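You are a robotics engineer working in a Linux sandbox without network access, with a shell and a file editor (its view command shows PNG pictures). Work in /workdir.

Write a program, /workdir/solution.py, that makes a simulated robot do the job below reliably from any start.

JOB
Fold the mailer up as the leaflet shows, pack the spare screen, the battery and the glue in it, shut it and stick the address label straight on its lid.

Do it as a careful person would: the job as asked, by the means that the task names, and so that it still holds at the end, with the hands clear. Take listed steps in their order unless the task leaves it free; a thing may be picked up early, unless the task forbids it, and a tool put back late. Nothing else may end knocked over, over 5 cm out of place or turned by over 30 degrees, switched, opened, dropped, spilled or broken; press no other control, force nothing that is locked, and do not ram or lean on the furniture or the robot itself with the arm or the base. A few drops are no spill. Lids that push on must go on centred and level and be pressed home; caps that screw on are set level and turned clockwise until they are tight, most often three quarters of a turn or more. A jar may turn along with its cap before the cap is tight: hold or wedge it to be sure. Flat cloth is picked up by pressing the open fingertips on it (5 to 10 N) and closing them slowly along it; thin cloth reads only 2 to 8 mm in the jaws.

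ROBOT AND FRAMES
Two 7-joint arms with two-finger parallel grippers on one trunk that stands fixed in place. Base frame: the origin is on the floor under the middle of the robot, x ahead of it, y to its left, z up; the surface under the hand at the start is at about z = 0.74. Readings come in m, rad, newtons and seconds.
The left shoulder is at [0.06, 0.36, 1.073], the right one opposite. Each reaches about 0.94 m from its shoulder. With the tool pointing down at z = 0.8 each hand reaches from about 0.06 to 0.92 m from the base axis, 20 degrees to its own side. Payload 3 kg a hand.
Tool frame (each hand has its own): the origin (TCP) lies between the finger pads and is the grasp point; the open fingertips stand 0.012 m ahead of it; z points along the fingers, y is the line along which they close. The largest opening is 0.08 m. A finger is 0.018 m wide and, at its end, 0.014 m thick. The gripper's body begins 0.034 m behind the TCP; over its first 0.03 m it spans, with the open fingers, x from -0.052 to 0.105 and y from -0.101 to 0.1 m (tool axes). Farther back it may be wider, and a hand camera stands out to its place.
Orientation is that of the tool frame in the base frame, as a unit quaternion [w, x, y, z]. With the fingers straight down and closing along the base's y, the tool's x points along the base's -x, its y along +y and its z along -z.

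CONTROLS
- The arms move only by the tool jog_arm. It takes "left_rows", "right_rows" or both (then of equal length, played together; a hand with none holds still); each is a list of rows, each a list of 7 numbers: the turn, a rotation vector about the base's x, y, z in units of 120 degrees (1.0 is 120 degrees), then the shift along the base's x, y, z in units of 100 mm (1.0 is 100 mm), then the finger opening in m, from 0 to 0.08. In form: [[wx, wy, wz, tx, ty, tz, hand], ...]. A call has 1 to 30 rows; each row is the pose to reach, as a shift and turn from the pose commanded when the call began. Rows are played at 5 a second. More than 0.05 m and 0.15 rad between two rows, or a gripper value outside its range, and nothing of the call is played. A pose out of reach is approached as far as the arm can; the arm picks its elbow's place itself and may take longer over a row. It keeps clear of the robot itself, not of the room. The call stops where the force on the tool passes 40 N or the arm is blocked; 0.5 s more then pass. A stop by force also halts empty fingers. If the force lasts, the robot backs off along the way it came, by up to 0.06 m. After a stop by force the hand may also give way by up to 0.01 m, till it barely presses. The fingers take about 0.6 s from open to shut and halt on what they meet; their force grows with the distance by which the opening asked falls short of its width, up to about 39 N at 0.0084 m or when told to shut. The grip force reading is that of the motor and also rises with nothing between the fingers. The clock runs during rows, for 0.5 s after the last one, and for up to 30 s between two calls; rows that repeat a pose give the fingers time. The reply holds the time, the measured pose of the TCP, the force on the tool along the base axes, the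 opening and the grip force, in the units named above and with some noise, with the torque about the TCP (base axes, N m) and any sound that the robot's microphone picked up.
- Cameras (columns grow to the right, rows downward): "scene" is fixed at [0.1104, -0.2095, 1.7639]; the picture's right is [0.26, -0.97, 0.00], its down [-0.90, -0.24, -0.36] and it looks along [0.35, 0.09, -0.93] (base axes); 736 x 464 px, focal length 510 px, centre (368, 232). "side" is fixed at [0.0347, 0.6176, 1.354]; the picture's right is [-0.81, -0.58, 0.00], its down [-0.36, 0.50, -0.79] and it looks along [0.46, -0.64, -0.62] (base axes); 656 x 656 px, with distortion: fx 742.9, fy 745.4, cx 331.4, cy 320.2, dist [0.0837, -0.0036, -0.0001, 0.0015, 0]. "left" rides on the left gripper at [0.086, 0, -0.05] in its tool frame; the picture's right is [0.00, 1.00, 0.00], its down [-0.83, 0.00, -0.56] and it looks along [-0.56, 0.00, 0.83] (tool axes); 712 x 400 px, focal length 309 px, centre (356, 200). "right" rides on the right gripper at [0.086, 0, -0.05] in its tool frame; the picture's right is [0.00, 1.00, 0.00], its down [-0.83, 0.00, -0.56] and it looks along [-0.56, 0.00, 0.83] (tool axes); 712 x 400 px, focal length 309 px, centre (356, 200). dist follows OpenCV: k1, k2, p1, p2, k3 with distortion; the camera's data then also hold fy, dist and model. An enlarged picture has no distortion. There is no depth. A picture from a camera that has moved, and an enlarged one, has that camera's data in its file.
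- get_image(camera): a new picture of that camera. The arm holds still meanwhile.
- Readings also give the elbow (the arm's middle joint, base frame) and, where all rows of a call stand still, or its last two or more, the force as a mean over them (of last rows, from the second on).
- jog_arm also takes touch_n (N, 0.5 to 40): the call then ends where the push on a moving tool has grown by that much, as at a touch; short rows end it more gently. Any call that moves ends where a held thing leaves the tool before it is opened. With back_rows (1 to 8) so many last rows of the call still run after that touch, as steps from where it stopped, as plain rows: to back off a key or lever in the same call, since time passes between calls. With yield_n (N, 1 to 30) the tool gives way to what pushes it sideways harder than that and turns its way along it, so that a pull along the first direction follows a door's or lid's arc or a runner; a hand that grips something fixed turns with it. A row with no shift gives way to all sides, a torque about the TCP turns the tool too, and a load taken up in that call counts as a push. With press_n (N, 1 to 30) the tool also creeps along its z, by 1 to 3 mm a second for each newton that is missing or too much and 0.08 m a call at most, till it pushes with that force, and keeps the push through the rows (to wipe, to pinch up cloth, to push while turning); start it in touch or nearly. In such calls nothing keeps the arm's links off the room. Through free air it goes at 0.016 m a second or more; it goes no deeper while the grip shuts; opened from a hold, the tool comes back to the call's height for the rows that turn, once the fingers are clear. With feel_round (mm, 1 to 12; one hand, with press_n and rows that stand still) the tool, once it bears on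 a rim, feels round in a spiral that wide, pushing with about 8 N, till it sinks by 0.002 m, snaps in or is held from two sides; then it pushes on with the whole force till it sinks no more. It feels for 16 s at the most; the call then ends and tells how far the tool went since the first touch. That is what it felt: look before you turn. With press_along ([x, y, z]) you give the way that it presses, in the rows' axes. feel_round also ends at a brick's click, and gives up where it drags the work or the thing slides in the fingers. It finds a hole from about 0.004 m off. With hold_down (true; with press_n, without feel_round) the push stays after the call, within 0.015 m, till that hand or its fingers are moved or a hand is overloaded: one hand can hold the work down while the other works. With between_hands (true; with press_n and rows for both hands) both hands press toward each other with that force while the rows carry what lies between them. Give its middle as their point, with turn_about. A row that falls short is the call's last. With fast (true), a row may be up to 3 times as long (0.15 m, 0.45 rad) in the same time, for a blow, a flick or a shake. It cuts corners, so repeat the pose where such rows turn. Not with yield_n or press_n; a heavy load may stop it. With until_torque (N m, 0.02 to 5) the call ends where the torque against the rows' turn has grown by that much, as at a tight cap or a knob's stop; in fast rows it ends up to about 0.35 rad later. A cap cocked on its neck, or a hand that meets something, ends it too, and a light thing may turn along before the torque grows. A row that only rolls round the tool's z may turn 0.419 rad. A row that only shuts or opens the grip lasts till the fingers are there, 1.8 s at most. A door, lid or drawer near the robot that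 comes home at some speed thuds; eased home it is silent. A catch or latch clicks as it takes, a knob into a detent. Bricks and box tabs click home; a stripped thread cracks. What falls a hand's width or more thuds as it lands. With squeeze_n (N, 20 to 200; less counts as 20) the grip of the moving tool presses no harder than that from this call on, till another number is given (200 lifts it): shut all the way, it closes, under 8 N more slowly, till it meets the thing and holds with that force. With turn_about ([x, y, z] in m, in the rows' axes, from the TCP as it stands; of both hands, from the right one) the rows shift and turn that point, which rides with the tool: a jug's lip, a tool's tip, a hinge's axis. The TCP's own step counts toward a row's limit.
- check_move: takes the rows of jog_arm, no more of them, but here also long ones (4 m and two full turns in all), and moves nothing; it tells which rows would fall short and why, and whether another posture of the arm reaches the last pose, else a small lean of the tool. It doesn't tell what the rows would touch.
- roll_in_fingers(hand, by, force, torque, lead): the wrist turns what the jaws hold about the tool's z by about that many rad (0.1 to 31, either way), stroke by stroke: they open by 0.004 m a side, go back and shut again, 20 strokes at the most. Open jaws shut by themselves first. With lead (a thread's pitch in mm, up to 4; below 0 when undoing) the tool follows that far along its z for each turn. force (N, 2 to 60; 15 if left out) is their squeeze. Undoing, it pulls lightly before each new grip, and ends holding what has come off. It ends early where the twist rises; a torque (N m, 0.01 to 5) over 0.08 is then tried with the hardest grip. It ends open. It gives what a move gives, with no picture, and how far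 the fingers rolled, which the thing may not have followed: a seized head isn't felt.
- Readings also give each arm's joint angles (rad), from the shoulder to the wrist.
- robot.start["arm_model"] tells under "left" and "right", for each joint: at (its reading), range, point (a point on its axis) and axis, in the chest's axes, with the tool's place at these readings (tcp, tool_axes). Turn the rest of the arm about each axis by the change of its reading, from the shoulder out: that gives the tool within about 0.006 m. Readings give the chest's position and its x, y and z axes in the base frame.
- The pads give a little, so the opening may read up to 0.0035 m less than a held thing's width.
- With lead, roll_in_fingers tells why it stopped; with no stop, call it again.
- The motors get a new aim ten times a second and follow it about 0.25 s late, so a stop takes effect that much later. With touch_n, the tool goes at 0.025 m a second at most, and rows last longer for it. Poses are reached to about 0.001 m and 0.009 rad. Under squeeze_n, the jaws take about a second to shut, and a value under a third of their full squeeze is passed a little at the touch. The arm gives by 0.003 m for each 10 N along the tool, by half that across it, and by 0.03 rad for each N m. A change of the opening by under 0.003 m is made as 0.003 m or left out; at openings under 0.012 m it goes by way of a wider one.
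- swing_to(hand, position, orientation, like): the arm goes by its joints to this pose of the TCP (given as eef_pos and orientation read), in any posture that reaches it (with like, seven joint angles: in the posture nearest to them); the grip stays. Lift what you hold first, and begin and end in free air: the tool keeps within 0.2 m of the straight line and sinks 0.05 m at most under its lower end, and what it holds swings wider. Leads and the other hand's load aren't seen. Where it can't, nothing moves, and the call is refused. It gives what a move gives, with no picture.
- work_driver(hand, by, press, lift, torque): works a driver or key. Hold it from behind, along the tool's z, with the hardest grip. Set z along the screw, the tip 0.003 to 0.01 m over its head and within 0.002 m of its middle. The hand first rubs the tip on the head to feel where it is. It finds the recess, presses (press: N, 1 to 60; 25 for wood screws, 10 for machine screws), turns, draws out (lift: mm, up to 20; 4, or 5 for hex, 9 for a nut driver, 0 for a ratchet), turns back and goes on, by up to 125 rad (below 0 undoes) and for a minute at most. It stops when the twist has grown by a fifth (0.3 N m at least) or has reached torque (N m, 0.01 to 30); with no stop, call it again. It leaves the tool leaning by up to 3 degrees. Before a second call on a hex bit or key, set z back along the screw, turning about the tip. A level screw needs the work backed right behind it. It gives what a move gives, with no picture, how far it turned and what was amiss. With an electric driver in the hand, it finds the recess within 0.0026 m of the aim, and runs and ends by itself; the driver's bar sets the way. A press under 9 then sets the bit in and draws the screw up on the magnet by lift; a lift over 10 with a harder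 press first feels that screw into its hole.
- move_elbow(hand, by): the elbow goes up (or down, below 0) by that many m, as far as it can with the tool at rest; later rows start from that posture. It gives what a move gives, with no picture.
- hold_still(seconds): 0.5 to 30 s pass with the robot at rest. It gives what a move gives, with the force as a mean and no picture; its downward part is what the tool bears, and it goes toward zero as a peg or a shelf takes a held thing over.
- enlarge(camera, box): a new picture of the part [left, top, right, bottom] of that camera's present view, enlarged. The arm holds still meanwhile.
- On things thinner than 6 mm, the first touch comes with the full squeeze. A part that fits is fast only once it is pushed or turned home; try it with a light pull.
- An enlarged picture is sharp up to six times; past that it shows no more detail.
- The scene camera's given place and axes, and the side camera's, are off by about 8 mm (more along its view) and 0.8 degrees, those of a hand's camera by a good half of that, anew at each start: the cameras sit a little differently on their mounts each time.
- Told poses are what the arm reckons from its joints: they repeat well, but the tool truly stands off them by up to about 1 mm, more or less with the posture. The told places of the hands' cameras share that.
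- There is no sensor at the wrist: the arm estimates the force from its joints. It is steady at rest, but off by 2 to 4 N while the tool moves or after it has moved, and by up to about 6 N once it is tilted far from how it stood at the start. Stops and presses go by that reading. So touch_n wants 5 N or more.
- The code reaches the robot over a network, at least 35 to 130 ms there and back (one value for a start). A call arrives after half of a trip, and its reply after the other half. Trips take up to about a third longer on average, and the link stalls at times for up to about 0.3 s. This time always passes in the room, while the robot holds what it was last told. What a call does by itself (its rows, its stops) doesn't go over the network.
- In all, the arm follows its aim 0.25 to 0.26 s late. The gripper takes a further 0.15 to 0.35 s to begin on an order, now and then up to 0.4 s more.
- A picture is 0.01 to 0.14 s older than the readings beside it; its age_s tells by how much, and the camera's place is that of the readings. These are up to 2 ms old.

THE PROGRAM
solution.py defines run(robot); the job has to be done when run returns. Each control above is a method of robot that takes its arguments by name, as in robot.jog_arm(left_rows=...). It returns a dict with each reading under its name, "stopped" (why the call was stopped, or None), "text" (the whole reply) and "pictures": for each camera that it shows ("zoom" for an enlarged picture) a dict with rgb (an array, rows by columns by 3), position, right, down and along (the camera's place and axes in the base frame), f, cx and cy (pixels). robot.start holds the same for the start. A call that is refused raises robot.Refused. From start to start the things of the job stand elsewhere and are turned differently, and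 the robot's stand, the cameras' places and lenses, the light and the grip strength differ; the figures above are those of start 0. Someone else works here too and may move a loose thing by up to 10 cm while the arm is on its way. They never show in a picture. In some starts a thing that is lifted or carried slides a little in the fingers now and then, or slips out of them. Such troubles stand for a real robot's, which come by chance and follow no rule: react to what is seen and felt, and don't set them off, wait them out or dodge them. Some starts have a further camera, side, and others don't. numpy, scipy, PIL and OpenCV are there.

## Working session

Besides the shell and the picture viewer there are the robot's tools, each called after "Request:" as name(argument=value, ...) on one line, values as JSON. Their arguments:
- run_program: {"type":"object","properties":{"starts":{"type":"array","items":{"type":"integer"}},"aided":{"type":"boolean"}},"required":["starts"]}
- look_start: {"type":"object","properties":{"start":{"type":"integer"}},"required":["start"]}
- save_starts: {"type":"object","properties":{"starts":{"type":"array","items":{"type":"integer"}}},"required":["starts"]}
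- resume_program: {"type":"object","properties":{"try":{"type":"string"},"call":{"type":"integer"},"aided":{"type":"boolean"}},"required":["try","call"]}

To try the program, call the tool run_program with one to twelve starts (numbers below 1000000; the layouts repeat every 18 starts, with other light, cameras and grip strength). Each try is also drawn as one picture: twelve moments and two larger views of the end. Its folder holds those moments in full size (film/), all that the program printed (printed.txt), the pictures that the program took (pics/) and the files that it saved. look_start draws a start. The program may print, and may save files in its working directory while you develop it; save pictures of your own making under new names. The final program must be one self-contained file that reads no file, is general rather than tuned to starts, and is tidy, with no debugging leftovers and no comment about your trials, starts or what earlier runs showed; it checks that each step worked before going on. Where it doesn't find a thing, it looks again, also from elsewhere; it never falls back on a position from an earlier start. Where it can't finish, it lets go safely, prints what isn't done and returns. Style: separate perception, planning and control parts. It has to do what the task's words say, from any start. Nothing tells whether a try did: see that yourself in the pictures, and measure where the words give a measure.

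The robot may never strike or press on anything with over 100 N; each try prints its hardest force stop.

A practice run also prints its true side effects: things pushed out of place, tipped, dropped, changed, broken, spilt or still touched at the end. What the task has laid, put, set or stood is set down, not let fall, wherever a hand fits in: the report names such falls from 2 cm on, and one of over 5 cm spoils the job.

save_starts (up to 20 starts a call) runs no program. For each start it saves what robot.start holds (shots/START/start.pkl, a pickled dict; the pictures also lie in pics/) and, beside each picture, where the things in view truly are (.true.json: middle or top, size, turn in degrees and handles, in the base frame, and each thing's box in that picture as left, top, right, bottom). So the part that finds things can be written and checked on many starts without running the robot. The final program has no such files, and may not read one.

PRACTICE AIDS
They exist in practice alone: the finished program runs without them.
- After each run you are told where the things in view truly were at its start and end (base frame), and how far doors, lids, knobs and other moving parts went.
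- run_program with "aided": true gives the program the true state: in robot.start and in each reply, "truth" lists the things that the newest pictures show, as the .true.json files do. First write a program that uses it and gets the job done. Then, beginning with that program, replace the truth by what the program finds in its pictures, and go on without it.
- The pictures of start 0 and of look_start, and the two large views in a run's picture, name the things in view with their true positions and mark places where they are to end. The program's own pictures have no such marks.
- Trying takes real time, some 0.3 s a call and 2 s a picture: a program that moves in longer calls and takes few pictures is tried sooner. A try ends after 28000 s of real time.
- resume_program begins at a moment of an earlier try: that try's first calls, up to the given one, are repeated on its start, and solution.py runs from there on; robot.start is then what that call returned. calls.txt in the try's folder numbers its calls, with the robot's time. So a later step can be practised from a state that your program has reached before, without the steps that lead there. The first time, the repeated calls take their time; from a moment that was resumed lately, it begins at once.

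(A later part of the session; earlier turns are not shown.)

```bash
cd /workdir; wc -l src/*.py exp/dbg.py; cat src/f_job.py
```

```text
  115 src/a_geometry.py
  115 src/b_model.py
  345 src/c_perception.py
  162 src/d1_layout.py
  242 src/d2_poses.py
  120 src/e_rig.py
  632 src/f_job.py
  129 exp/dbg.py
 1860 total


# ======================================================================================================
# Control: the job
# ======================================================================================================

CREASE_TIME = 15
HOVER = 150
TRIES = 4

# place is where the mailer has to be for the step; done judges by the last look; needs are steps that every try rests on.
Step = namedtuple('Step', 'name place done action needs', defaults=[()])


class Job:
    def __init__(self, robot):
        self.rig = Rig(robot)
        self.cameras = {hand: Camera() for hand in HANDS}
        self.mailer = self.label = self.table = self.crosswise = self.square = None
        self.items, self.views, self.unsure = {}, [], []

    # ---- Looking

    def view(self, hand):
        return View(self.rig.picture(hand), self.cameras[hand], self.rig.measured(hand))

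    def travel(self, **poses):
        """Brings the hands straight up, then to the poses."""
        rig = self.rig
        rig.move(**{hand: [rig.aim[hand].moved(EZ * max(0, min(pose.tip[2], 260) - rig.aim[hand].tip[2])), pose]
                    for hand, pose in poses.items()})

    def go_home(self, *hands):
        """The arms' postures drift as they work, so every step begins from the same one."""
        rig = self.rig
        with contextlib.suppress(Trouble):
            self.travel(**{hand: rig.aim[hand].moved(EZ * max(0, 280 - rig.aim[hand].tip[2])).opened(80) for hand in hands})
        for hand in hands:
            try:
                rig.swing(hand, home_pose(hand), HOME_POSTURE)
            except Trouble:
                with contextlib.suppress(Trouble):
                    rig.go(hand, home_pose(hand))
                rig.swing(hand, home_pose(hand), HOME_POSTURE)

    def look_from(self, poses):
        self.travel(**poses)
        return [self.view(hand) for hand in poses]

    def look(self):
        """Finds the mailer again, with the angles of the creases that have been worked since the last look."""
        self.go_home(*HANDS)
        for shift in ((0, 0, 0), (-50, 0, 60), (50, 0, 60)):
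            self.views = []
            for ahead in (-110, 110):
                poses = {hand: look_pose(hand, self.mailer, ahead * SIGN[hand]).moved(vec(*shift)) for hand in HANDS}
                self.views += self.look_from(poses)
            mailer = track(self.mailer, self.views, self.unsure)
            if mailer is not None:
                self.mailer, self.unsure = mailer, []
                self.travel(**{hand: home_pose(hand) for hand in HANDS})
                return
        raise Trouble('the mailer is not to be seen')

    def expect(self, name, angle, low, high):
        """Notes how a crease should stand after the step at hand, and the span in which it is to be looked for."""
        self.expect_one_of([{name: angle}] + [{name: other} for other in range(low, high + 1, 5)])

    def expect_one_of(self, options):
        self.mailer = self.mailer.but(options[0])
        self.unsure.append(options)

    def survey(self):
        """Finds everything, and learns from the blank how the cameras sit on the hands."""
        views = []
        for shift in (0, 80, -60):
            views += self.look_from({hand: survey_pose(hand, shift) for hand in HANDS})
            blank = find_blank(views)
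            if blank is None:
                continue
            views += self.look_from({hand: look_pose(hand, blank) for hand in HANDS})
            self.mailer, share = refine(blank, views, dict(x=20, y=20, yaw=5), cameras=list(self.cameras.values()))
            self.items = {name: find_item(name, views) for name in ITEM_SIZES}
            self.label = find_label(views)
            if share > 0.6 and None not in (self.label, *self.items.values()):
                self.table = Table(views, [self.mailer, *self.items.values()], Thing(FEEDER, self.label))
                self.crosswise, self.square = work_places(self.table)
                return
        raise Trouble('not all of the things are to be seen')

    # ---- Making room

    def make_room(self):
        """Sets aside the items that lie where the blank or the hands will go."""
        busy = [self.crosswise, self.square]
        for start, place in ((self.mailer, self.crosswise), (self.mailer.but(self.crosswise), self.square)):
            shape = start if place is self.crosswise else Thing(area((-230, 230, -70, 110)), start)
            busy += map(shape.at, plan_route(shape, place, self.table))
        chart = self.table.distance_from(busy)
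        for _ in range(8):
            in_the_way = [name for name, item in self.items.items() if self.table.read(chart, item.outline()) < 12]
            if not in_the_way:
                return
            self.attempt(self.set_aside, max(in_the_way, key=lambda name: self.items[name]['y']), busy)
        raise Trouble('the items could not be moved out of the way')

    def set_aside(self, name, busy):
        others = [item for other, item in self.items.items() if other != name]
        place = plan_parking(self.items[name], others, busy, self.table)
        with self.holding(name, 0) as grasp:
            self.set_down(name, place, plan_grasp(place, 0, self.table, [grasp.pitch]))
        self.locate(name)

    # ---- Handling the items

    def locate(self, name):
        """Finds an item again, near where it was or else anywhere. Returns how far it has moved."""
        item = self.items[name]
        seen = find_item(name, [self.view('left')], item.frame.origin)
        for shift in (0, 80, -60):
            if seen is None:
                seen = find_item(name, self.look_from({hand: survey_pose(hand, shift) for hand in HANDS}))
        if seen is None:
            raise Trouble(f'the {name} is not to be seen')
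        self.items[name] = seen.but({'yaw': item['yaw'] + wrap(seen['yaw'] - item['yaw'], 180)})
        return offset_from(self.items[name], item)

    def holds(self, name):
        return -6 < self.rig.measured('left').opening - ITEM_SIZES[name][1] < 3

    def take(self, name, offset):
        """Comes down on an item in stages, looking at each, for someone may move it meanwhile."""
        rig, opening = self.rig, min(80, ITEM_SIZES[name][1] + 24)
        for _ in range(6):
            grasp = plan_grasp(self.items[name], offset, self.table)
            self.go_home('left')
            self.travel(left=grasp.pose(self.items[name], HOVER, 80))
            if self.locate(name) > 30:
                continue
            rig.go('left', grasp.pose(self.items[name], 70, 80))
            if self.locate(name) > 15:
                continue
            rig.go('left', grasp.pose(self.items[name], 22, opening))
            if rig.feel('left', grasp.pose(self.items[name], 0, opening)) < 3:
                rig.set_jaws('left', 0, squeeze_n=20)
                if self.holds(name):
                    return grasp
                rig.set_jaws('left', opening)
        raise Trouble(f'the {name} could not be picked up')

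    @contextlib.contextmanager
    def holding(self, name, offset):
        """Picks an item up. If something goes wrong while it is still in the hand, it is put back."""
        grasp = self.take(name, offset)
        place = self.items[name]
        try:
            self.carry(name, grasp.pose(place, 28, 0))
            yield grasp
        except Trouble:
            if self.holds(name) and self.rig.aim['left'].opening < ITEM_SIZES[name][1]:
                height = max(115, self.rig.aim['left'].tip[2])
                self.carry(name, *[pose.moved(EZ * (height - pose.tip[2])).opened(0)
                                   for pose in (self.rig.aim['left'], grasp.pose(place, 0, 0))])
                self.set_down(name, place, grasp)
            raise

    def carry(self, name, *poses):
        try:
            self.rig.go('left', *poses, carrying=True)
            if not self.holds(name):
                raise Trouble(f'the {name} has slipped')
        finally:
            self.items[name] = self.items[name].but(dict(zip('xy', self.rig.aim['left'].tip)))

    def set_down(self, name, place, grasp):
        self.carry(name, grasp.pose(place, 28, 0))
        self.rig.feel('left', grasp.pose(place, 0.5, 0), carrying=True)
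        self.items[name] = place
        self.let_go(ITEM_SIZES[name][1] + 12)
        self.rig.go('left', grasp.pose(place, HOVER, 80))

    def let_go(self, opening):
        self.rig.set_jaws('left', opening)
        self.rig.wait(0.5)
        self.rig.go('left', self.rig.aim['left'].moved(30 * EZ))

    # ---- Moving the mailer

    def bring_to(self, place):
        """Leaves the mailer where it is if that is near enough; else brings it well within that."""
        for tolerance in [25] + [12] * 6 + [25] * 5:
            if offset_from(self.mailer, place) < tolerance:
                return
            self.attempt(self.carry_by_tuck if self.mailer['back'] > 50 else self.carry_by_corners, place)
            self.look()
        raise Trouble('the mailer could not be brought to its place')

    def carry_by_corners(self, place):
        grip, route = (plan_corner_grip(plan_route(self.mailer, place, self.table), self.table)
                       or plan_shove(self.mailer, place, self.table))

        def move(frame, *levels, **options):
            self.rig.move(**{hand: [corner_pose(frame, *grip[hand], z, gap) for z, gap in levels] for hand in grip}, **options)

        move(route[0], (120, 8), (12, 8))
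        move(route[0], (4, 7), (1.8, 5), (1.8, 0.7), step=3)
        for frame in route[1:]:
            move(frame, (1.8, 0.7), step=16, touch_n=14)
            self.mailer = self.mailer.at(frame)
        move(route[-1], (2, 4), (20, 6), (100, 6))

    def carry_by_tuck(self, place):
        route = plan_route(self.mailer, place, self.table)
        rig, plans = self.rig, [Side(self.mailer.at(frame), 'right') for frame in route]
        rig.go('right', plans[0].tuck_grip(60, 80), plans[0].tuck_grip(60))
        rig.go('right', plans[0].tuck_grip(0), squeeze_n=200)
        rig.go('right', *[plan.tuck_grip(0) for plan in plans], step=16)
        self.mailer = self.mailer.at(route[-1])
        rig.go('right', plans[-1].tuck_grip(60))
        rig.go('right', plans[-1].tuck_grip(60, 80))

    # ---- Front and back walls

    def crease_front(self):
        """Lifts the front wall off the table by friction, pushing on its edge against the other hand."""
        rig, plan = self.rig, EndWalls(self.mailer)
        rig.move(left=[plan.back_stop(270, 130), plan.back_stop(270, 5)],
                 right=[plan.front(-125, 130, 20), plan.front(-121, 8)])
        rig.go('left', plan.back_stop(270, -2.5), step=1)
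        rig.go('right', plan.front(-117.5, 0.7), plan.front(-101, 0.7), step=3)
        self.expect('front', 15, 0, 60)
        rig.go('right', *[plan.front_lift(*at) for at in ((4, 12), (8, 12), (13, 12), (18, 11), (24, 10), (30, 10),
                                                          (37, 10), (44, 10), (50, 10))])
        rig.go('right', *[plan.front_lift(*at) for at in ((45, 2), (33, -3), (20, -6))], plan.front(-125, 20, 10), step=20)
        rig.move(left=[plan.back_stop(275, 40)], right=[plan.front(-128, 60, 10)])

    def crease_tuck(self):
        rig, plan = self.rig, EndWalls(self.mailer)
        rig.move(left=[plan.back(285, 130, 15), plan.back(275, 8)],
                 right=[plan.front_stop(-125, 130), plan.front_stop(-116, 6)])
        rig.go('right', plan.front_stop(-111, 4))
        rig.go('left', plan.back(270, 0.5), plan.back(264, 0), plan.back(253, -3), step=3)
        self.expect('tuck', 15, 0, 60)
        self.expect('front', self.mailer['front'], 0, 60)
        rig.go('left', *[plan.tuck_lift(*at) for at in ((4, 14), (8, 14), (13, 14), (18, 13), (24, 12), (30, 11),
                                                        (37, 10), (44, 9))])
        rig.go('left', *[plan.tuck_lift(*at) for at in ((42, 2), (33, -3), (20, -6))], plan.back(280, 20, 10), step=20)
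        rig.move(left=[plan.back(280, 60, 10)], right=[plan.front_stop(-125, 40)])

    def press_wall_down(self, hand, wall, pose_at):
        """Card springs back by two fifths, so a wall that is to stand upright is pressed nearly flat."""
        self.expect(wall, 90, 0, 90)
        self.expect_one_of([{f'{side} {wall} ear': -angle for side in HANDS} for angle in (20, 40, 0)])
        for angle, seconds in ((148, 3), (155, CREASE_TIME)):
            self.rig.go(hand, pose_at(angle), step=2)
            self.rig.wait(seconds)

    def fold_back(self):
        """Swings the back wall over with the lid as the lever, then slides down the lid to press on the wall."""
        rig, plan = self.rig, EndWalls(self.mailer)
        start = self.mailer['back'] - 2
        outside = plan.frame.shift(plan.back_fold(start), 0, 15, 0)
        rig.move(left=[outside.moved(100 * EZ), outside], right=[plan.hold(150), plan.hold(8)])
        rig.go('right', plan.hold(-5), step=3)
        self.expect('lid', 3, -10, 20)
        rig.go('left', *map(plan.back_fold, np.linspace(start, 118, 22)))
        rig.go('left', *[plan.back_press(128, radius) for radius in (150, 100, 55)], step=15)
        self.press_wall_down('left', 'back', plan.back_press)
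        rig.go('left', *[plan.back_press(*at) for at in ((145,), (120,), (118, 100), (116, 150))],
               *map(plan.back_fold, (110, 95, 80)), step=20)
        rig.move(left=[plan.frame.shift(plan.back_fold(80), 0, 60, 40)], right=[plan.hold(60)])

    def fold_front(self):
        rig, plan = self.rig, EndWalls(self.mailer)
        start = min(self.mailer['front'], 85) - 3
        outside = plan.frame.shift(plan.front_fold(start), 0, -12, 0)
        rig.move(left=[plan.hold(260), plan.hold(8)], right=[outside.moved(100 * EZ), outside])
        rig.go('left', plan.hold(-5), step=3)
        rig.go('right', *map(plan.front_fold, np.linspace(start, 135, 22)))
        self.press_wall_down('right', 'front', plan.front_fold)
        rig.go('right', *map(plan.front_fold, range(155, 70, -10)))
        rig.move(left=[plan.hold(60)], right=[rig.aim['right'].moved(60 * EZ)])

    # ---- Ears

    def hold_down(self, hand):
        plan = Side(self.mailer, hand)
        self.rig.go(hand, plan.hold_flat(110), plan.hold_flat(8))
        self.rig.go(hand, plan.hold_flat(-4), step=3)

    def fold_front_ear(self, hand):
        rig, plan = self.rig, Side(self.mailer, hand)
        self.hold_down(OTHER[hand])
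        start = min(self.mailer[hand + ' front ear'], 20) - 20
        rig.go(hand, plan.shift(plan.front_ear(start), 0, -20, 90), plan.front_ear(start))
        self.expect(hand + ' front ear', 87, -40, 95)
        self.expect('front', 80, 70, 90)
        rig.go(hand, *map(plan.front_ear, np.linspace(start, 152, 20)), step=12)
< truncated lines 309-360 >
...**options):
        """Moves both hands alike, each on its own side."""
        self.rig.move(**{hand: poses(Side(self.mailer, hand)) for hand in HANDS}, **options)

    def crease_linings(self):
        """Lifts both linings off the table by friction, between the two hands."""
        self.both(lambda plan: [plan.at_end(240, 120), plan.at_end(238, 8)])
        self.both(lambda plan: [plan.at_end(232, 1.5), plan.at_end(226, 0.6), plan.lining_lift(0, 4)], step=2)
        for hand in HANDS:
            self.expect(hand + ' lining', 27, 0, 50)
            self.expect(hand + ' wall', 0, 0, 15)
        for stage in range(0, 60, 10):
            self.both(lambda plan: [plan.lining_lift(angle, 4 + angle / 30) for angle in range(stage + 2, stage + 11, 2)])
        self.rig.wait(5)
        self.both(lambda plan: [plan.lining_lift(45, 2), plan.lining_lift(35, -1), plan.lining_lift(20, -5),
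                                plan.at_end(245, 30, 10, 22)], step=20)

    def linings_clear(self):
        """Whether a finger can get under the end of either lining."""
        return all(self.mailer.spot(hand + ' lining', 222 * SIGN[hand], 0, 0)[2] > 20 or self.locked(hand) for hand in HANDS)

    def raise_sides(self, hands):
        """Gets under the linings, curls them over and stands the walls up."""
        plans = {hand: Side(self.mailer, hand) for hand in hands}
        approach, lift = {}, {}
        for hand, plan in plans.items():
            flat = self.mailer[hand + ' wall'] < 25
            way = plan.SCOOP_FROM_TABLE if flat else ((190, 75, 42, 0),)
            above = [(245, 130, 19, 0, -3), (245, 50, 19, 0, -3)] if flat else [(205, 130, 25, 0)]
            approach[hand] = [plan.scoop(*at) for at in (*above, way[0])]
            lift[hand] = [plan.scoop(*at) for at in way + plan.SCOOP_OVER] + [plan.claw(*at) for at in plan.WALL_UP]
        self.rig.move(**approach)
        for hand in hands:
            self.expect_one_of([side_angles(hand, *angles) for angles in SIDE_STATES])
        self.rig.move(**lift, step=12)

    def press_lining_home(self, hand):
        """Pinches the doubled wall and presses on its rim with the palm, till the tab clicks into the floor."""
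        rig, plan = self.rig, Side(self.mailer, hand)
        clicks = rig.clicks
        rig.go(hand, plan.pinch(40, 24), plan.pinch(31, 6), plan.pinch(25, 6), step=8)
        for _ in range(5):
            rig.go(hand, plan.pinch(24, 9))
            with contextlib.suppress(Trouble):
                rig.go(hand, plan.pinch(17, 9), plan.pinch(14.5, 9), step=2.5)
            if rig.clicks > clicks:
                break
            rig.go(hand, plan.pinch(24, 9))
            rig.go(hand, plan.pinch(24, 4))
        rig.go(hand, plan.pinch(28, 9), plan.claw(100, 30, 0, 30, 8), plan.claw(100, 60, 0, 50, 8))

    def locked(self, hand):
        return min(self.mailer[f'{hand} {panel}'] for panel in ('wall', 'rim', 'lining')) > 78

    def lock_sides(self):
        """One hand after the other rolls its lining down, while the other hand backs the mailer up."""
        rig = self.rig
        plans = {hand: Side(self.mailer, hand) for hand in HANDS}
        loose = [hand for hand in ('right', 'left') if not self.locked(hand)]
        for hand in set(HANDS) - set(loose):
            rig.go(hand, *[plans[hand].claw(*at) for at in plans[hand].BACKING_OFF[::-1] + plans[hand].BACKING])
        self.raise_sides(loose)
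        self.expect('front', 90, 75, 90)
        self.expect_back_wall()
        for hand in loose:
            plan, other = plans[hand], plans[OTHER[hand]]
            rig.go(OTHER[hand], *[other.claw(*at) for at in other.BACKING], step=12)
            rig.go(hand, *[plan.claw(*at) for at in (plan.WALL_UP[-1], *plan.LINING_DOWN)], step=8)
            self.press_lining_home(hand)
            rig.go(hand, plan.claw(100, 60, 30, 50, 4))
        self.both(lambda plan: [plan.claw(*at) for at in plan.BACKING_OFF])

    # ---- Lid

    def hold_wall(self, hand):
        """Straddles a side wall and rests the palm on its rim."""
        plan = Side(self.mailer, hand)
        self.rig.go(hand, plan.shift(plan.pinch(200, 24), 60, -20, 0), plan.pinch(110, 24), plan.pinch(30, 24))
        self.rig.go(hand, plan.pinch(18, 18), plan.pinch(18, 9), step=4)

    def release_wall(self, hand):
        plan = Side(self.mailer, hand)
        self.rig.go(hand, plan.pinch(18, 24), plan.pinch(30, 24), plan.pinch(120, 24))

    def fold_tuck(self):
        """Bends the lid back out of the way, and the tuck flap forward against it."""
        rig, plan = self.rig, Side(self.mailer, 'left')
        lid, tuck = self.mailer['lid'], self.mailer['tuck']

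        def grip(angle, opening, lift=0):
            return plan.tuck_grip(opening, lift, 38, back=90, lid=angle, tuck=max(tuck, -angle))

        self.hold_wall('right')
        rig.go('left', grip(lid, 60, 70), grip(lid, 60))
        rig.go('left', grip(lid, 0), squeeze_n=200)
        self.expect_one_of([{'lid': -angle, 'tuck': max(angle - 3, tuck)} for angle in (64, *range(0, 81, 5))])
        rig.go('left', *[grip(angle, 0) for angle in np.linspace(lid, -105, 25)])
        rig.wait(CREASE_TIME)
        rig.go('left', *[grip(angle, 0) for angle in range(-100, -64, 5)])
        rig.go('left', grip(-65, 60))
        rig.go('left', grip(-65, 60, 70))
        self.release_wall('right')

    def fold_wing(self, hand):
        rig, plan = self.rig, Side(self.mailer, hand)
        self.hold_wall(OTHER[hand])
        under = plan.wing_push(-15)
        rig.go(hand, plan.shift(under, 50, -10, 100), plan.shift(under, 40, 0, 0), under)
        self.expect(hand + ' wing', 92, 0, 110)
        rig.go(hand, *map(plan.wing_push, range(0, 161, 8)))
        rig.wait(CREASE_TIME)
        rig.go(hand, *map(plan.wing_push, range(150, 59, -10)), plan.shift(plan.wing_push(60), 60, 0, 60))
        self.release_wall(OTHER[hand])

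    def shut_lid(self):
        rig, frame, right = self.rig, self.mailer.frame, Side(self.mailer, 'right')
        start = min(self.mailer['lid'], 50)
        behind = lid_swing(frame, start, self.mailer['tuck'], 20)
        rig.go('right', right.rim_hold(-70), right.rim_hold(-10))
        rig.go('right', right.rim_hold(6), step=3)
        rig.go('left', frame.shift(behind, -150, 0, 80), frame.shift(behind, 0, 0, 50), behind)
        self.expect_one_of([{'lid': 91, 'tuck': 88}] + [{'lid': angle, 'tuck': 70} for angle in range(-60, 90, 10)])
        lids, tucks = (-63, -45, -20, 0, 25, 45, 53, 60), (61, 80, 90, 95, 105, 115, 118, 115)
        rig.go('left', *[lid_swing(frame, lid, np.interp(lid, lids, tucks)) for lid in np.linspace(start, 60, 36)[1:]], step=12)
        rig.go('left', *[over_box(frame, -5, y, z, 50) for y, z in ((-15, 85), (-18, 76), (-20, 70), (-20, 67))], step=6)
        rig.go('left', over_box(frame, -5, -16, 72, 50), over_box(frame, -5, -14, 72, 10), step=2)
        rig.go('left', over_box(frame, -5, -26, 70, 0), over_box(frame, -5, -26, 64, 0), step=2)
        rig.wait(CREASE_TIME)
        rig.move(left=[over_box(frame, -5, -26, 120, 0)], right=[right.rim_hold(-70)])

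    # ---- Packing

    def pack(self, name):
        frame, offset = self.mailer.frame, STOWAGE[name].offset
        with self.holding(name, offset):
            self.carry(name, over_box(frame, -260, 0, 50, 0), over_box(frame, -230, 0, 115, 0),
                       over_box(frame, -offset, 0, 115, 0), stow_pose(frame, name, 0, 45))
            if self.rig.feel('left', stow_pose(frame, name, 0), carrying=True) > 16:
                raise Trouble(f'the {name} does not go into the mailer')
            self.let_go(ITEM_SIZES[name][1] + 3)
        self.rig.go('left', over_box(frame, -offset, 0, 135, 80), over_box(frame, -220, 0, 135, 80))

    def packed(self, name):
        inside = Thing(block(*ITEM_SIZES[name]), dict(z=STOWAGE[name].floor)).at(self.mailer.frame)
        return filling(inside, self.views, ITEM_COLOURS[name]) > 0.2

    # ---- Label

    def locate_label(self):
        for shift in (0, 80, -60):
            views = self.look_from({hand: survey_pose(hand, shift) for hand in HANDS})
            label = find_label(views)
            if label is not None:
                over = WORLD.pose(label.frame.origin + 90 * OUTWARD['right'] + 230 * EZ, EZ, OUTWARD['right'], 80)
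                self.label = find_label(views + self.look_from({'right': over})) or label
                return
        raise Trouble('the label is not to be seen on its feeder')

    def peel_label(self):
        """Bends the free end up, pinches it and peels the label off its feeder. Returns the hand's swivel."""
        self.locate_label()
        self.go_home(*HANDS)
        rig, feeder = self.rig, self.label.frame
        swivel = plan_swivel(feeder)
        pinch = [label_grip(feeder, swivel, *at) for at in LABEL_PINCH]
        before = pinch[0].moved(-35 * pinch[0].axes[:, 2])
        rig.go('right', kept_from_shoulder('right', before.moved(80 * EZ), 335), before, pinch[0])
        for pose in pinch[1:]:
            rig.go('right', pose, pose, squeeze_n=200)
        rig.go('right', *[label_grip(feeder, swivel, *at) for at in LABEL_PEEL], step=5)
        return swivel

    def lay_label(self, swivel):
        """Lays the label's far end on the lid, and again if it lies askew. Returns the frame that was right for that."""
        rig, frame = self.rig, self.mailer.frame
        rig.go('left', Side(self.mailer, 'left').label_watch())
        for last in (False, False, True):
            way = [label_grip(frame, swivel, *at) for at in LABEL_LAYING]
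            rig.go('right', kept_from_shoulder('right', way[0], 320))
            rig.go('right', *way[1:], step=4)
            end = find_laid_label(LABEL_END, self.mailer.frame, LID_TOP + 1, [self.view('left')])
            if end is None:
                raise Trouble('the label is not in the hand')
            if last or offset_from(end, self.mailer) < 4:
                return frame
            rig.go('right', *way[-2:0:-1], step=6)
            frame = corrected(frame, self.mailer.frame, end.frame)

    def stick_label(self):
        """The left hand presses the label's far end on while the right one lets go, and then presses all of it on."""
        rig, left = self.rig, Side(self.mailer, 'left')
        swivel = self.peel_label()
        frame = self.lay_label(swivel)
        rig.go('left', left.shift(left.label_pin(130), 60, 50, 0), left.shift(left.label_pin(90), 0, 15, 0), left.label_pin(76))
        rig.go('left', left.label_pin(62), step=3)
        rig.go('right', *[label_grip(frame, swivel, -22.5, 93, 8)] * 3)
        rig.go('right', label_grip(frame, swivel, -50, 93, 8), step=3)
        rig.go('right', frame.shift(label_grip(frame, swivel, -50, 110, 8), 130, 0, 0))
        rig.go('left', left.label_pin(76), left.shift(left.label_pin(110), 0, 10, 0))
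        self.go_home('right')
        for y in (28, 0, -28):
            rig.go('left', left.label_press(0, y, 100))
            rig.go('left', *[left.label_press(x, y, z) for x in (15, -15) for z in (78, 68, 65, 62.5, 62.5, 62.5, 68, 78)])

    def labelled(self):
        return find_laid_label(LABEL, self.mailer.frame, LID_TOP, self.views) is not None

    # ---- The whole

    def withdraw(self):
        """Lets go, and draws the hands back along their fingers and up."""
        for hand in HANDS:
            with contextlib.suppress(Trouble):
                here = self.rig.aim[hand]
                here = here.opened(min(80, here.opening + 16))
                back = here.moved(-45 * here.axes[:, 2])
                self.rig.go(hand, here, here, back, back.moved(max(0, 160 - back.tip[2]) * EZ), step=15)

    def attempt(self, action, *details):
        try:
            action(*details)
        except Trouble as trouble:
            print('Drawing back, as', trouble)
            self.withdraw()

    def folded(self, least, *names):
        return lambda: all(self.mailer[name] > least for name in names)

    def steps(self):
        """The job, in the order of the leaflet."""
        crosswise, square = self.crosswise, self.square
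        steps = [Step('crease the front wall', crosswise, self.folded(9, 'front'), self.crease_front),
                 Step('crease the tuck flap', crosswise, self.folded(9, 'tuck'), self.crease_tuck),
                 Step('stand the back wall up', crosswise, self.folded(75, 'back'), self.fold_back),
                 Step('stand the front wall up', crosswise, self.folded(75, 'front'), self.fold_front)]
        for hand, (wall, fold) in itertools.product(HANDS, (('back', self.fold_back_ear), ('front', self.fold_front_ear))):
            ear = f'{hand} {wall} ear'
            steps.append(Step(f'turn the {ear} in', square, self.folded(60, ear), partial(fold, hand)))
        readying = [Step('set the front wall upright', square, self.folded(86, 'front'), self.straighten_front),
                    Step('set the back wall upright', square, self.back_upright, self.straighten_back),
                    Step('crease the inner walls', square, self.linings_clear, self.crease_linings)]
        steps += [Step('lock the side walls', square, lambda: all(map(self.locked, HANDS)), self.lock_sides, readying),
                  Step('fold the tuck flap', square, self.folded(45, 'tuck'), self.fold_tuck)]
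        steps += [Step(f'fold the {hand} wing', square, self.folded(75, hand + ' wing'), partial(self.fold_wing, hand))
                  for hand in HANDS]
        steps += [Step(f'pack the {name}', square, partial(self.packed, name), partial(self.pack, name)) for name in STOWAGE]
        return steps + [Step('shut the lid', square, self.folded(82, 'lid'), self.shut_lid),
                        Step('stick the label on', None, self.labelled, self.stick_label)]

    def achieve(self, step):
        """Repeats a step till a look shows that it has worked."""
        for _ in range(TRIES):
            if step.done():
                return
            for need in step.needs:
                self.achieve(need)
            if step.place is not None:
                self.bring_to(step.place)
            self.attempt(step.action)
            self.look()
        if not step.done():
            raise Trouble(f'{TRIES} tries to {step.name} have failed')

    def run(self):
        """Returns the names of the steps that are not done."""
        pending = None
        try:
            self.survey()
            pending = self.steps()
            self.make_room()
            self.look()
            while pending:
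                self.achieve(pending[0])
                pending.pop(0)
        except Trouble as trouble:
            print('Giving up, as', trouble)
            self.withdraw()
        return ['the whole job'] if pending is None else [step.name for step in pending]


def run(robot):
    undone = Job(robot).run()
    print('Not done: ' + ', '.join(undone) if undone else 'The mailer is folded, packed, shut and labelled.')
```

```bash
cd /workdir; cat src/d2_poses.py src/e_rig.py
```

```text
# ======================================================================================================
# Planning: the poses of the hands
# ======================================================================================================

FINGER = 13.3
HOME_POSTURE = (0.2, 0.0, 0.0, 2.3, 0.0, 0.9, -1.4)


def home_pose(hand):
    return WORLD.pose(vec(450, 0, 330) + 270 * OUTWARD[hand], EZ, OUTWARD[hand], 80)


def survey_pose(hand, shift=0.0):
    return WORLD.pose(vec(380 + shift, 0, 450) + (300 + shift) * OUTWARD[hand], lean(EX, 10), -EX, 80)


def look_pose(hand, mailer, ahead=0):
    """High beside the mailer, with the camera looking in at it."""
    middle = np.clip(mailer.frame.point((0, 25, 0)), (400, -80, 0), (600, 170, 0))
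    return WORLD.pose(middle + 175 * OUTWARD[hand] + vec(ahead, 0, 300), EZ, OUTWARD[hand], 80)


def jaw(frame, point, tilt, opening, out=EX, camera=-EY, inner=False, forward=0):
    """Jaws that close along `out` and lean that way. The point is the tip of the outer finger's pad, or with
    `inner` that of the inner finger's back."""
    nod = turn(EX, forward)
    across = nod @ (out * cos(tilt) - EZ * sin(tilt))
    distance = -opening / 2 - FINGER if inner else opening / 2
    return frame.pose(vec(*point) - across * distance, nod @ lean(out, tilt), nod @ camera, opening)


def nose(frame, point, out, tilt=0):
    """Both fingertips side by side, with their inner edges at the point."""
    across = out * cos(tilt) - EZ * sin(tilt)
    return frame.pose(vec(*point) + 8.5 * across, lean(out, tilt), across, 60)


def fingertip(frame, point, up, camera, opening, along, ahead):
    """A hand with a given spot of its tips at the point: `ahead` toward the camera and `along` the jaws."""
    up = unit(up)
    camera = unit(camera - up * (up @ camera))
    return frame.pose(vec(*point) - camera * ahead - np.cross(up, camera) * along, up, camera, opening)


class EndWalls:
    """The front wall is worked by the right hand; the tuck flap, and the back wall by way of it, by the left."""

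    def __init__(self, mailer):
        self.mailer, self.frame = mailer, mailer.frame.side('left')

    def front(self, y, z, tilt=2.5):
        return jaw(self.frame, (22, y, z), tilt, 80, -EY, EX)

    def back(self, y, z, tilt=2.5):
        return jaw(self.frame, (0, y, z), tilt, 80, EY, -EX)

    def front_stop(self, y, z):
        return nose(self.frame, (0, y, z), -EY)

    def back_stop(self, y, z):
        return nose(self.frame, (0, y, z), EY)

    def hold(self, z):
        return Side(self.mailer, 'left').hold_flat(z)

    @staticmethod
    def level(z):
        """The lean that keeps the idle finger just over the card while the working one is at height z."""
        return max(-10, np.degrees(np.arcsin((3.5 - z) / (80 if z < 3.5 else 93))))

    def front_lift(self, angle, squeeze):
        z = 0.5 + (64 - squeeze) * sin(angle)
        return self.front(-46 - (67 - squeeze) * cos(angle), z, self.level(z))

    def tuck_lift(self, angle, squeeze):
        z = 0.5 + (59 - squeeze) * sin(angle)
        return self.back(205.5 + (62 - squeeze) * cos(angle), z - 3.5, self.level(z))

    def front_fold(self, angle):
        """Nearly upright while the wall is low, so as not to lift the mailer by it."""
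        tilt = np.interp(angle, (70, 115), (8, 28))
        edge, slope = BLANK.but({'front': angle}).spot('front', 0, -113, 0), max(angle, 90 - tilt)
        return nose(self.frame, (0, edge[1] + 10 * cos(slope), max(5, edge[2] - 10 * sin(slope))), -EY, tilt)

    def back_fold(self, angle):
        give = np.clip(0.8 * angle, 0, 8)
        angles = {'back': angle, 'lid': give, 'tuck': self.mailer['tuck'] + 0.35 * give}
        edge, slope = BLANK.but(angles).spot('tuck', 0, 267.5, 0), max(sum(angles.values()), 68)
        return nose(self.frame, (0, edge[1] - 12 * cos(slope), max(8, edge[2] - 12 * sin(slope))), EY, 22)

    def back_press(self, angle, radius=55):
        """On the outer face of the back wall, or further out on the lid."""
        return nose(self.frame, BLANK.but({'back': angle}).spot('back', 0, 49 + radius, 0), EY, 22)


class Side:
    """The poses in which a hand works on its own side of the mailer. x leads outward on that side."""
    # Ways of the fingers: x and z, then the lean and the opening, then y or the lean toward the robot.
    BACK_EAR_SWEEP = ((140, 45, 30), (125, 33, 30), (112, 22, 31), (100, 16, 33), (86, 14, 35), (73, 14, 37), (64, 19, 38), (54, 29, 38))
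    SCOOP_FROM_TABLE = ((225, 12, 19, 0, -3), (219, 24, 27, 0, -3), (209, 39, 35, 0, -5), (194, 52, 42, 0, -8))
    SCOOP_OVER = ((178, 64, 45, 0), (157, 76, 45, 25), (132, 86, 45, 50))
    WALL_UP = ((148, 43, 45, 50), (122, 44, 45, 50), (105, 46, 45, 50), (91, 48, 45, 48))
    LINING_DOWN = ((91, 47, 30, 43, 3), (90.5, 48, 15, 39, 6), (90.3, 50, 3, 36, 8))
    BACKING = ((91, 50, 55, 50),)
    BACKING_OFF = ((100, 45, 50, 80), (190, 35, 45, 80), (230, 120, 20, 80))
    # The wing's angle, and the place of the fingertips along the lid's x and z.
    WING_STROKE = np.array([(-15, 117, -31.4), (0, 117, -19.4), (10, 119.3, -7.9), (20, 119, 3), (30, 116.9, 12.4),
                            (50, 110.1, 25.9), (70, 97.2, 36.7), (90, 82.7, 41.5), (110, 65.8, 40), (130, 53.8, 34.2),
                            (150, 45.5, 26.9), (160, 41.7, 21.6)])

    def __init__(self, mailer, hand):
        self.mailer, self.frame = mailer, mailer.frame.side(hand)

    def shift(self, pose, *by):
        return self.frame.shift(pose, *by)

    def hold_flat(self, z):
        """Over the lining of a side wall that still lies flat."""
        return nose(self.frame, (178, 0, z + 17 * sin(15)), EX, 15)

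    def on_ear(self, wall, angle, radius, height):
        """A point on the outer face of an ear."""
        shape = BLANK.but({wall: min(self.mailer[wall], 88), f'right {wall} ear': angle})
        return shape.spot(f'right {wall} ear', 85 + radius, (49 + height) * (1 if wall == 'back' else -1), 0)

    def front_ear(self, angle):
        radius, height, forward, ahead = (np.interp(angle, (15, 60, 80, 105, 150), values) for values in (
            (36, 36, 34, 31, 34), (19, 22, 26, 32, 32), (0.33, 0.33, 0.3, 0.15, 0), (-8.5, -8.5, -8.5, 8.5, 8.5)))
        return fingertip(self.frame, self.on_ear('front', angle, radius, height), vec(0.42, -forward, 1), -EY, 0, -FINGER, ahead)

    def back_ear(self, angle):
        """Between the open jaws, for the hand's body to stay in front of the wing."""
        return fingertip(self.frame, self.on_ear('back', angle, 37, 22), vec(0.58, -0.1, 1), EX, 80, 40, -8.5)

    def back_ear_sweep(self, *point):
        return fingertip(self.frame, point, vec(0.4, -0.55, 1), -EY, 0, -FINGER, 0)

    def at_end(self, x, z, tilt=4, opening=54):
        """The outer finger's pad at the tab on the end of the lining."""
        return jaw(self.frame, (x, -3, z), tilt, opening)

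    def lining_lift(self, angle, squeeze):
        return self.at_end(156.5 + (69 - squeeze) * cos(angle), (69 - squeeze) * sin(angle))

    def scoop(self, x, z, tilt, opening, y=-12):
        return jaw(self.frame, (x, y, z), tilt, opening, inner=True)

    def claw(self, x, z, tilt, opening, forward=0):
        """The outer finger stands the wall up while the inner one turns the lining down."""
        return jaw(self.frame, (x, -12, z), tilt, opening, forward=forward)

    def pinch(self, z, opening):
        return self.claw(85 + opening / 2, z, 0, opening, 8)

    def tuck_grip(self, opening, lift=0, slant=0, **angles):
        shape = BLANK.but({name: angles.get(name, self.mailer[name]) for name in ('back', 'lid', 'tuck')})
        up = shape.placed()['tuck'][0] @ heading(90 - slant)
        return self.frame.pose(shape.spot('tuck', 65 * sin(slant), 243.5 + lift, CARD / 2), up, EX, opening)

    def wing_push(self, angle):
        shape = BLANK.but({'back': 90, 'lid': self.mailer['lid']})
        axes = shape.placed()['lid'][0]
        x, z = (np.interp(angle, self.WING_STROKE[:, 0], self.WING_STROKE[:, k]) for k in (1, 2))
        return self.frame.pose(shape.spot('lid', x, 171, z), axes @ lean(EX, 62), axes @ lean(-EX, 28), 0)

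    def rim_hold(self, depth):
        return self.frame.pose(vec(90, 0, 68) - lean(EX, 42) * depth, lean(EX, 42), EX, 60)

    def label_pin(self, z):
        return fingertip(self.frame, (0, 30, z), vec(0.4, 0.85, 1), EY, 0, -FINGER, 8.5)

    def label_press(self, *point):
        return self.frame.pose(point, EZ, EX, 0)

    def label_watch(self):
        return self.frame.pose((120, 50, 150), EZ, EX, 80)


def over_box(frame, x, y, z, opening):
    return frame.pose((x, y, z), EZ, -EX, opening)


def lid_swing(frame, lid, tuck, back=0):
    """The front finger's back on the tuck flap: it swings the lid over and keeps the flap turned in."""
    point = BLANK.but({'back': 90, 'lid': lid, 'tuck': tuck}).spot('tuck', 0, 251.5 - FINGER * (lid + tuck >= 90), -back)
    return over_box(frame, -5, point[1] + 25 + FINGER * (lid + tuck < 90), point[2], 50)


class Grasp(namedtuple('Grasp', 'way offset pitch')):
    """Across an item, 7 mm deep, with the camera toward one of its ends and the fingers `offset` that way."""

    def pose(self, item, lift, opening):
        height = item.get('z', 0) + item.parts['body'].height - 7 + lift
        return item.frame.pose((self.way * self.offset, 0, height), lean(EX * self.way, self.pitch), EX * self.way, opening)


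def plan_grasp(item, offset, table, pitches=(0, 15, -15, 28, -28)):
    def cost(grasp):
        pose = grasp.pose(item, 0, 0)
        strain = max(0, -pose.axes[:, 0] @ unit(vec(-0.3, 1, 0)))
        return (max(0, 10 - reach_margin('left', pose)) + max(0, 5 - hand_room(table, pose)) / 2 + 100 * strain
                + abs(grasp.pitch) / 10)

    return min((Grasp(way, offset, pitch) for way in (1, -1) for pitch in pitches), key=cost)


# The items are stacked in this order. They are held near one end and tilted, for the hand to stay clear of the walls.
Stowage = namedtuple('Stowage', 'floor roll pitch offset')
STOWAGE = {'spare screen': Stowage(3, 0, 22, 54), 'battery': Stowage(19, 3, 12, 30), 'glue': Stowage(35, 5, 0, 0)}


def stow_pose(frame, name, opening, lift=0):
    floor, roll, pitch, offset = STOWAGE[name]
    axes, half = turn(EX, roll) @ turn(EY, pitch), vec(*ITEM_SIZES[name]) / 2
    middle = vec(0, 0, floor + 0.5 + lift + abs(axes[2]) @ half)
    return frame.pose(middle + axes @ vec(-offset, 0, half[2] - 7), axes[:, 2], -axes[:, 0], opening)


# The places of the fingertips along the label and over the table, and their opening.
LABEL_PINCH = ((-31, 79.5, 24), (-26.5, 86.5, 12), (-26.3, 87, 0))
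LABEL_PEEL = ((-20, 100, 0), (-5, 120, 0), (10, 140, 0), (15, 150, 0))
LABEL_LAYING = ((-12, 145, 0), (-10, 124, 0), (-15, 108, 0), (-22.5, 93, 0))
LID_TOP = 67.5


def label_grip(frame, swivel, y, z, opening):
    """The jaws hold the label's free end at a slope. The hand is swivelled outward in the plane of its pads."""
    axes = turn(EX, -45) @ turn(EZ, swivel)
    return frame.pose((0, y, z), axes @ -EY, axes @ -EX, opening)


def plan_swivel(feeder):
    """The least swivel that keeps the wrist far enough from the shoulder."""
    return max(range(30, 60, 5), key=lambda swivel: min(10, *[
        reach_margin('right', label_grip(feeder, swivel, *at)) for at in LABEL_PINCH + LABEL_PEEL]))


def corrected(used, wanted, seen):
    """Working in the frame `used` has put a thing where it is `seen`. In this frame it will come where it is wanted."""
    return Frame(*wanted.point(seen.local(used.origin))[:2], used.yaw + wrap(wanted.yaw - seen.yaw))


# ======================================================================================================
# Control: the arms
# ======================================================================================================

class Rig:
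    """Moves the hands through poses and takes pictures."""
    TIP_AHEAD = 12.0
    MAX_ROWS = 30
    GIVE = vec(0.15, 0.15, 0.3)     # mm for each newton, along the tool's axes

    def __init__(self, robot):
        self.robot = robot
        self.reply = robot.hold_still(seconds=0.5)
        self.aim = {hand: self.measured(hand) for hand in HANDS}
        self.clicks = 0

    def measured(self, hand):
        w, x, y, z = self.reply[hand + '_orientation']
        axes = Rotation.from_quat([x, y, z, w]).as_matrix()
        tcp = (np.array(self.reply[hand + '_eef_pos']) - TABLE_TOP) * 1000
        return Pose(tcp + self.TIP_AHEAD * axes[:, 2], axes, np.clip(self.reply[hand + '_opening'] * 1000, 0, 80))

    def force(self, hand):
        return np.array(self.reply[hand + '_contact_force'])

    def joints(self, hand):
        return list(self.reply[hand + '_joint angles'])

    def tcp(self, pose):
        return pose.tip - self.TIP_AHEAD * pose.axes[:, 2]

    def rows(self, hand, path):
        start = self.aim[hand]
        return [[*map(float, turn_between(start.axes, pose.axes) / 120),
                 *map(float, (self.tcp(pose) - self.tcp(start)) / 100), float(pose.opening) / 1000] for pose in path]

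    def sampled(self, hand, poses, step):
        """The way through the poses, cut into pieces that are short enough for one row each."""
        path, last = [], self.aim[hand]
        for pose in poses:
            spin = turn_between(last.axes, pose.axes)
            count = max(1, int(np.ceil(max(norm(pose.tip - last.tip) / step, norm(spin) / 7) - 1e-9)))
            span = min(335, norm(wrist(hand, last)), norm(wrist(hand, pose)))
            path += [kept_from_shoulder(hand, Pose(last.tip + (pose.tip - last.tip) * part, turn(spin, part) @ last.axes, pose.opening), span)
                     for part in np.linspace(0, 1, count + 1)[1:]]
            last = pose
        return path

    def move(self, step=32, carrying=False, **named):
        """Takes a list of poses for either hand or both, and options of jog_arm."""
        paths = {hand: self.sampled(hand, named.pop(hand), step) for hand in HANDS if hand in named}
        count = max(map(len, paths.values()))
        paths = {hand: path + path[-1:] * (count - len(path)) for hand, path in paths.items()}
        interruptions = 0
        while any(paths.values()):
            rows = {hand + '_rows': self.rows(hand, path[:self.MAX_ROWS]) for hand, path in paths.items()}
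            self.reply = self.call(self.robot.jog_arm, **rows, **named)
            self.clicks += 'click' in self.reply['text']
            short = max(norm(self.measured(hand).tip - path[:self.MAX_ROWS][-1].tip) for hand, path in paths.items())
            stopped = self.reply['stopped'] or ('out of reach' in self.reply['text'] and short > 8 and 'out of reach')
            if stopped:
                paths = self.after_stop(paths)
                interruptions += 1
                jolted = [hand for hand in HANDS if hand not in paths and f'({hand} hand)' in stopped]
                if interruptions > 4 or not (jolted or ('left the tool' in stopped and not carrying)):
                    raise Trouble('a move was cut short: ' + re.split('[;]| [(]the ', stopped)[0])
                for hand in jolted:
                    self.press_again(hand)
                continue
            for hand, path in paths.items():
                self.aim[hand] = path[:self.MAX_ROWS][-1]
                paths[hand] = path[self.MAX_ROWS:]

    def call(self, control, **arguments):
        try:
            return control(**arguments)
        except self.robot.Refused as refusal:
            raise Trouble(f'a call was refused: {refusal}') from refusal

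    def after_stop(self, paths):
        """Reckons the aims from where the hands stand and how they are loaded. Returns what is left of the paths."""
        for hand in paths:
            here = self.measured(hand)
            self.aim[hand] = here.moved(-here.axes @ (self.GIVE * (self.force(hand) @ here.axes)))
        done = min(range(min(self.MAX_ROWS, *map(len, paths.values()))),
                   key=lambda i: sum(norm(path[i].tip - self.aim[hand].tip) for hand, path in paths.items()))
        return {hand: path[done:] for hand, path in paths.items()}

    def press_again(self, hand):
        """A hand that holds the work down gives way at a jolt. This brings it back."""
        aim = self.aim[hand]
        self.after_stop({hand: [aim]})
        self.go(hand, aim, step=1.5)

    def go(self, hand, *poses, **options):
        return self.move(**{hand: list(poses)}, **options)

    def feel(self, hand, *poses, **options):
        """Moves gently, till the hand touches something. Returns how far short of the last pose it has stopped."""
        with contextlib.suppress(Trouble):
            self.go(hand, *poses, touch_n=8, step=5, **options)
        return norm(self.aim[hand].tip - poses[-1].tip)

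    def swing(self, hand, pose, like):
        """Goes to a pose by the joints, in the posture nearest to `like`."""
        x, y, z, w = map(float, Rotation.from_matrix(pose.axes).as_quat())
        self.reply = self.call(self.robot.swing_to, hand=hand, position=list(map(float, self.tcp(pose) / 1000 + TABLE_TOP)),
                               orientation=[w, x, y, z], like=list(like))
        self.aim[hand] = self.measured(hand) if self.reply['stopped'] else pose.opened(self.aim[hand].opening)

    def set_jaws(self, hand, opening, **options):
        self.go(hand, self.aim[hand].opened(opening), **options)

    def wait(self, seconds):
        self.reply = self.robot.hold_still(seconds=seconds)

    def picture(self, camera):
        return self.robot.get_image(camera=camera)['pictures'][camera]
```

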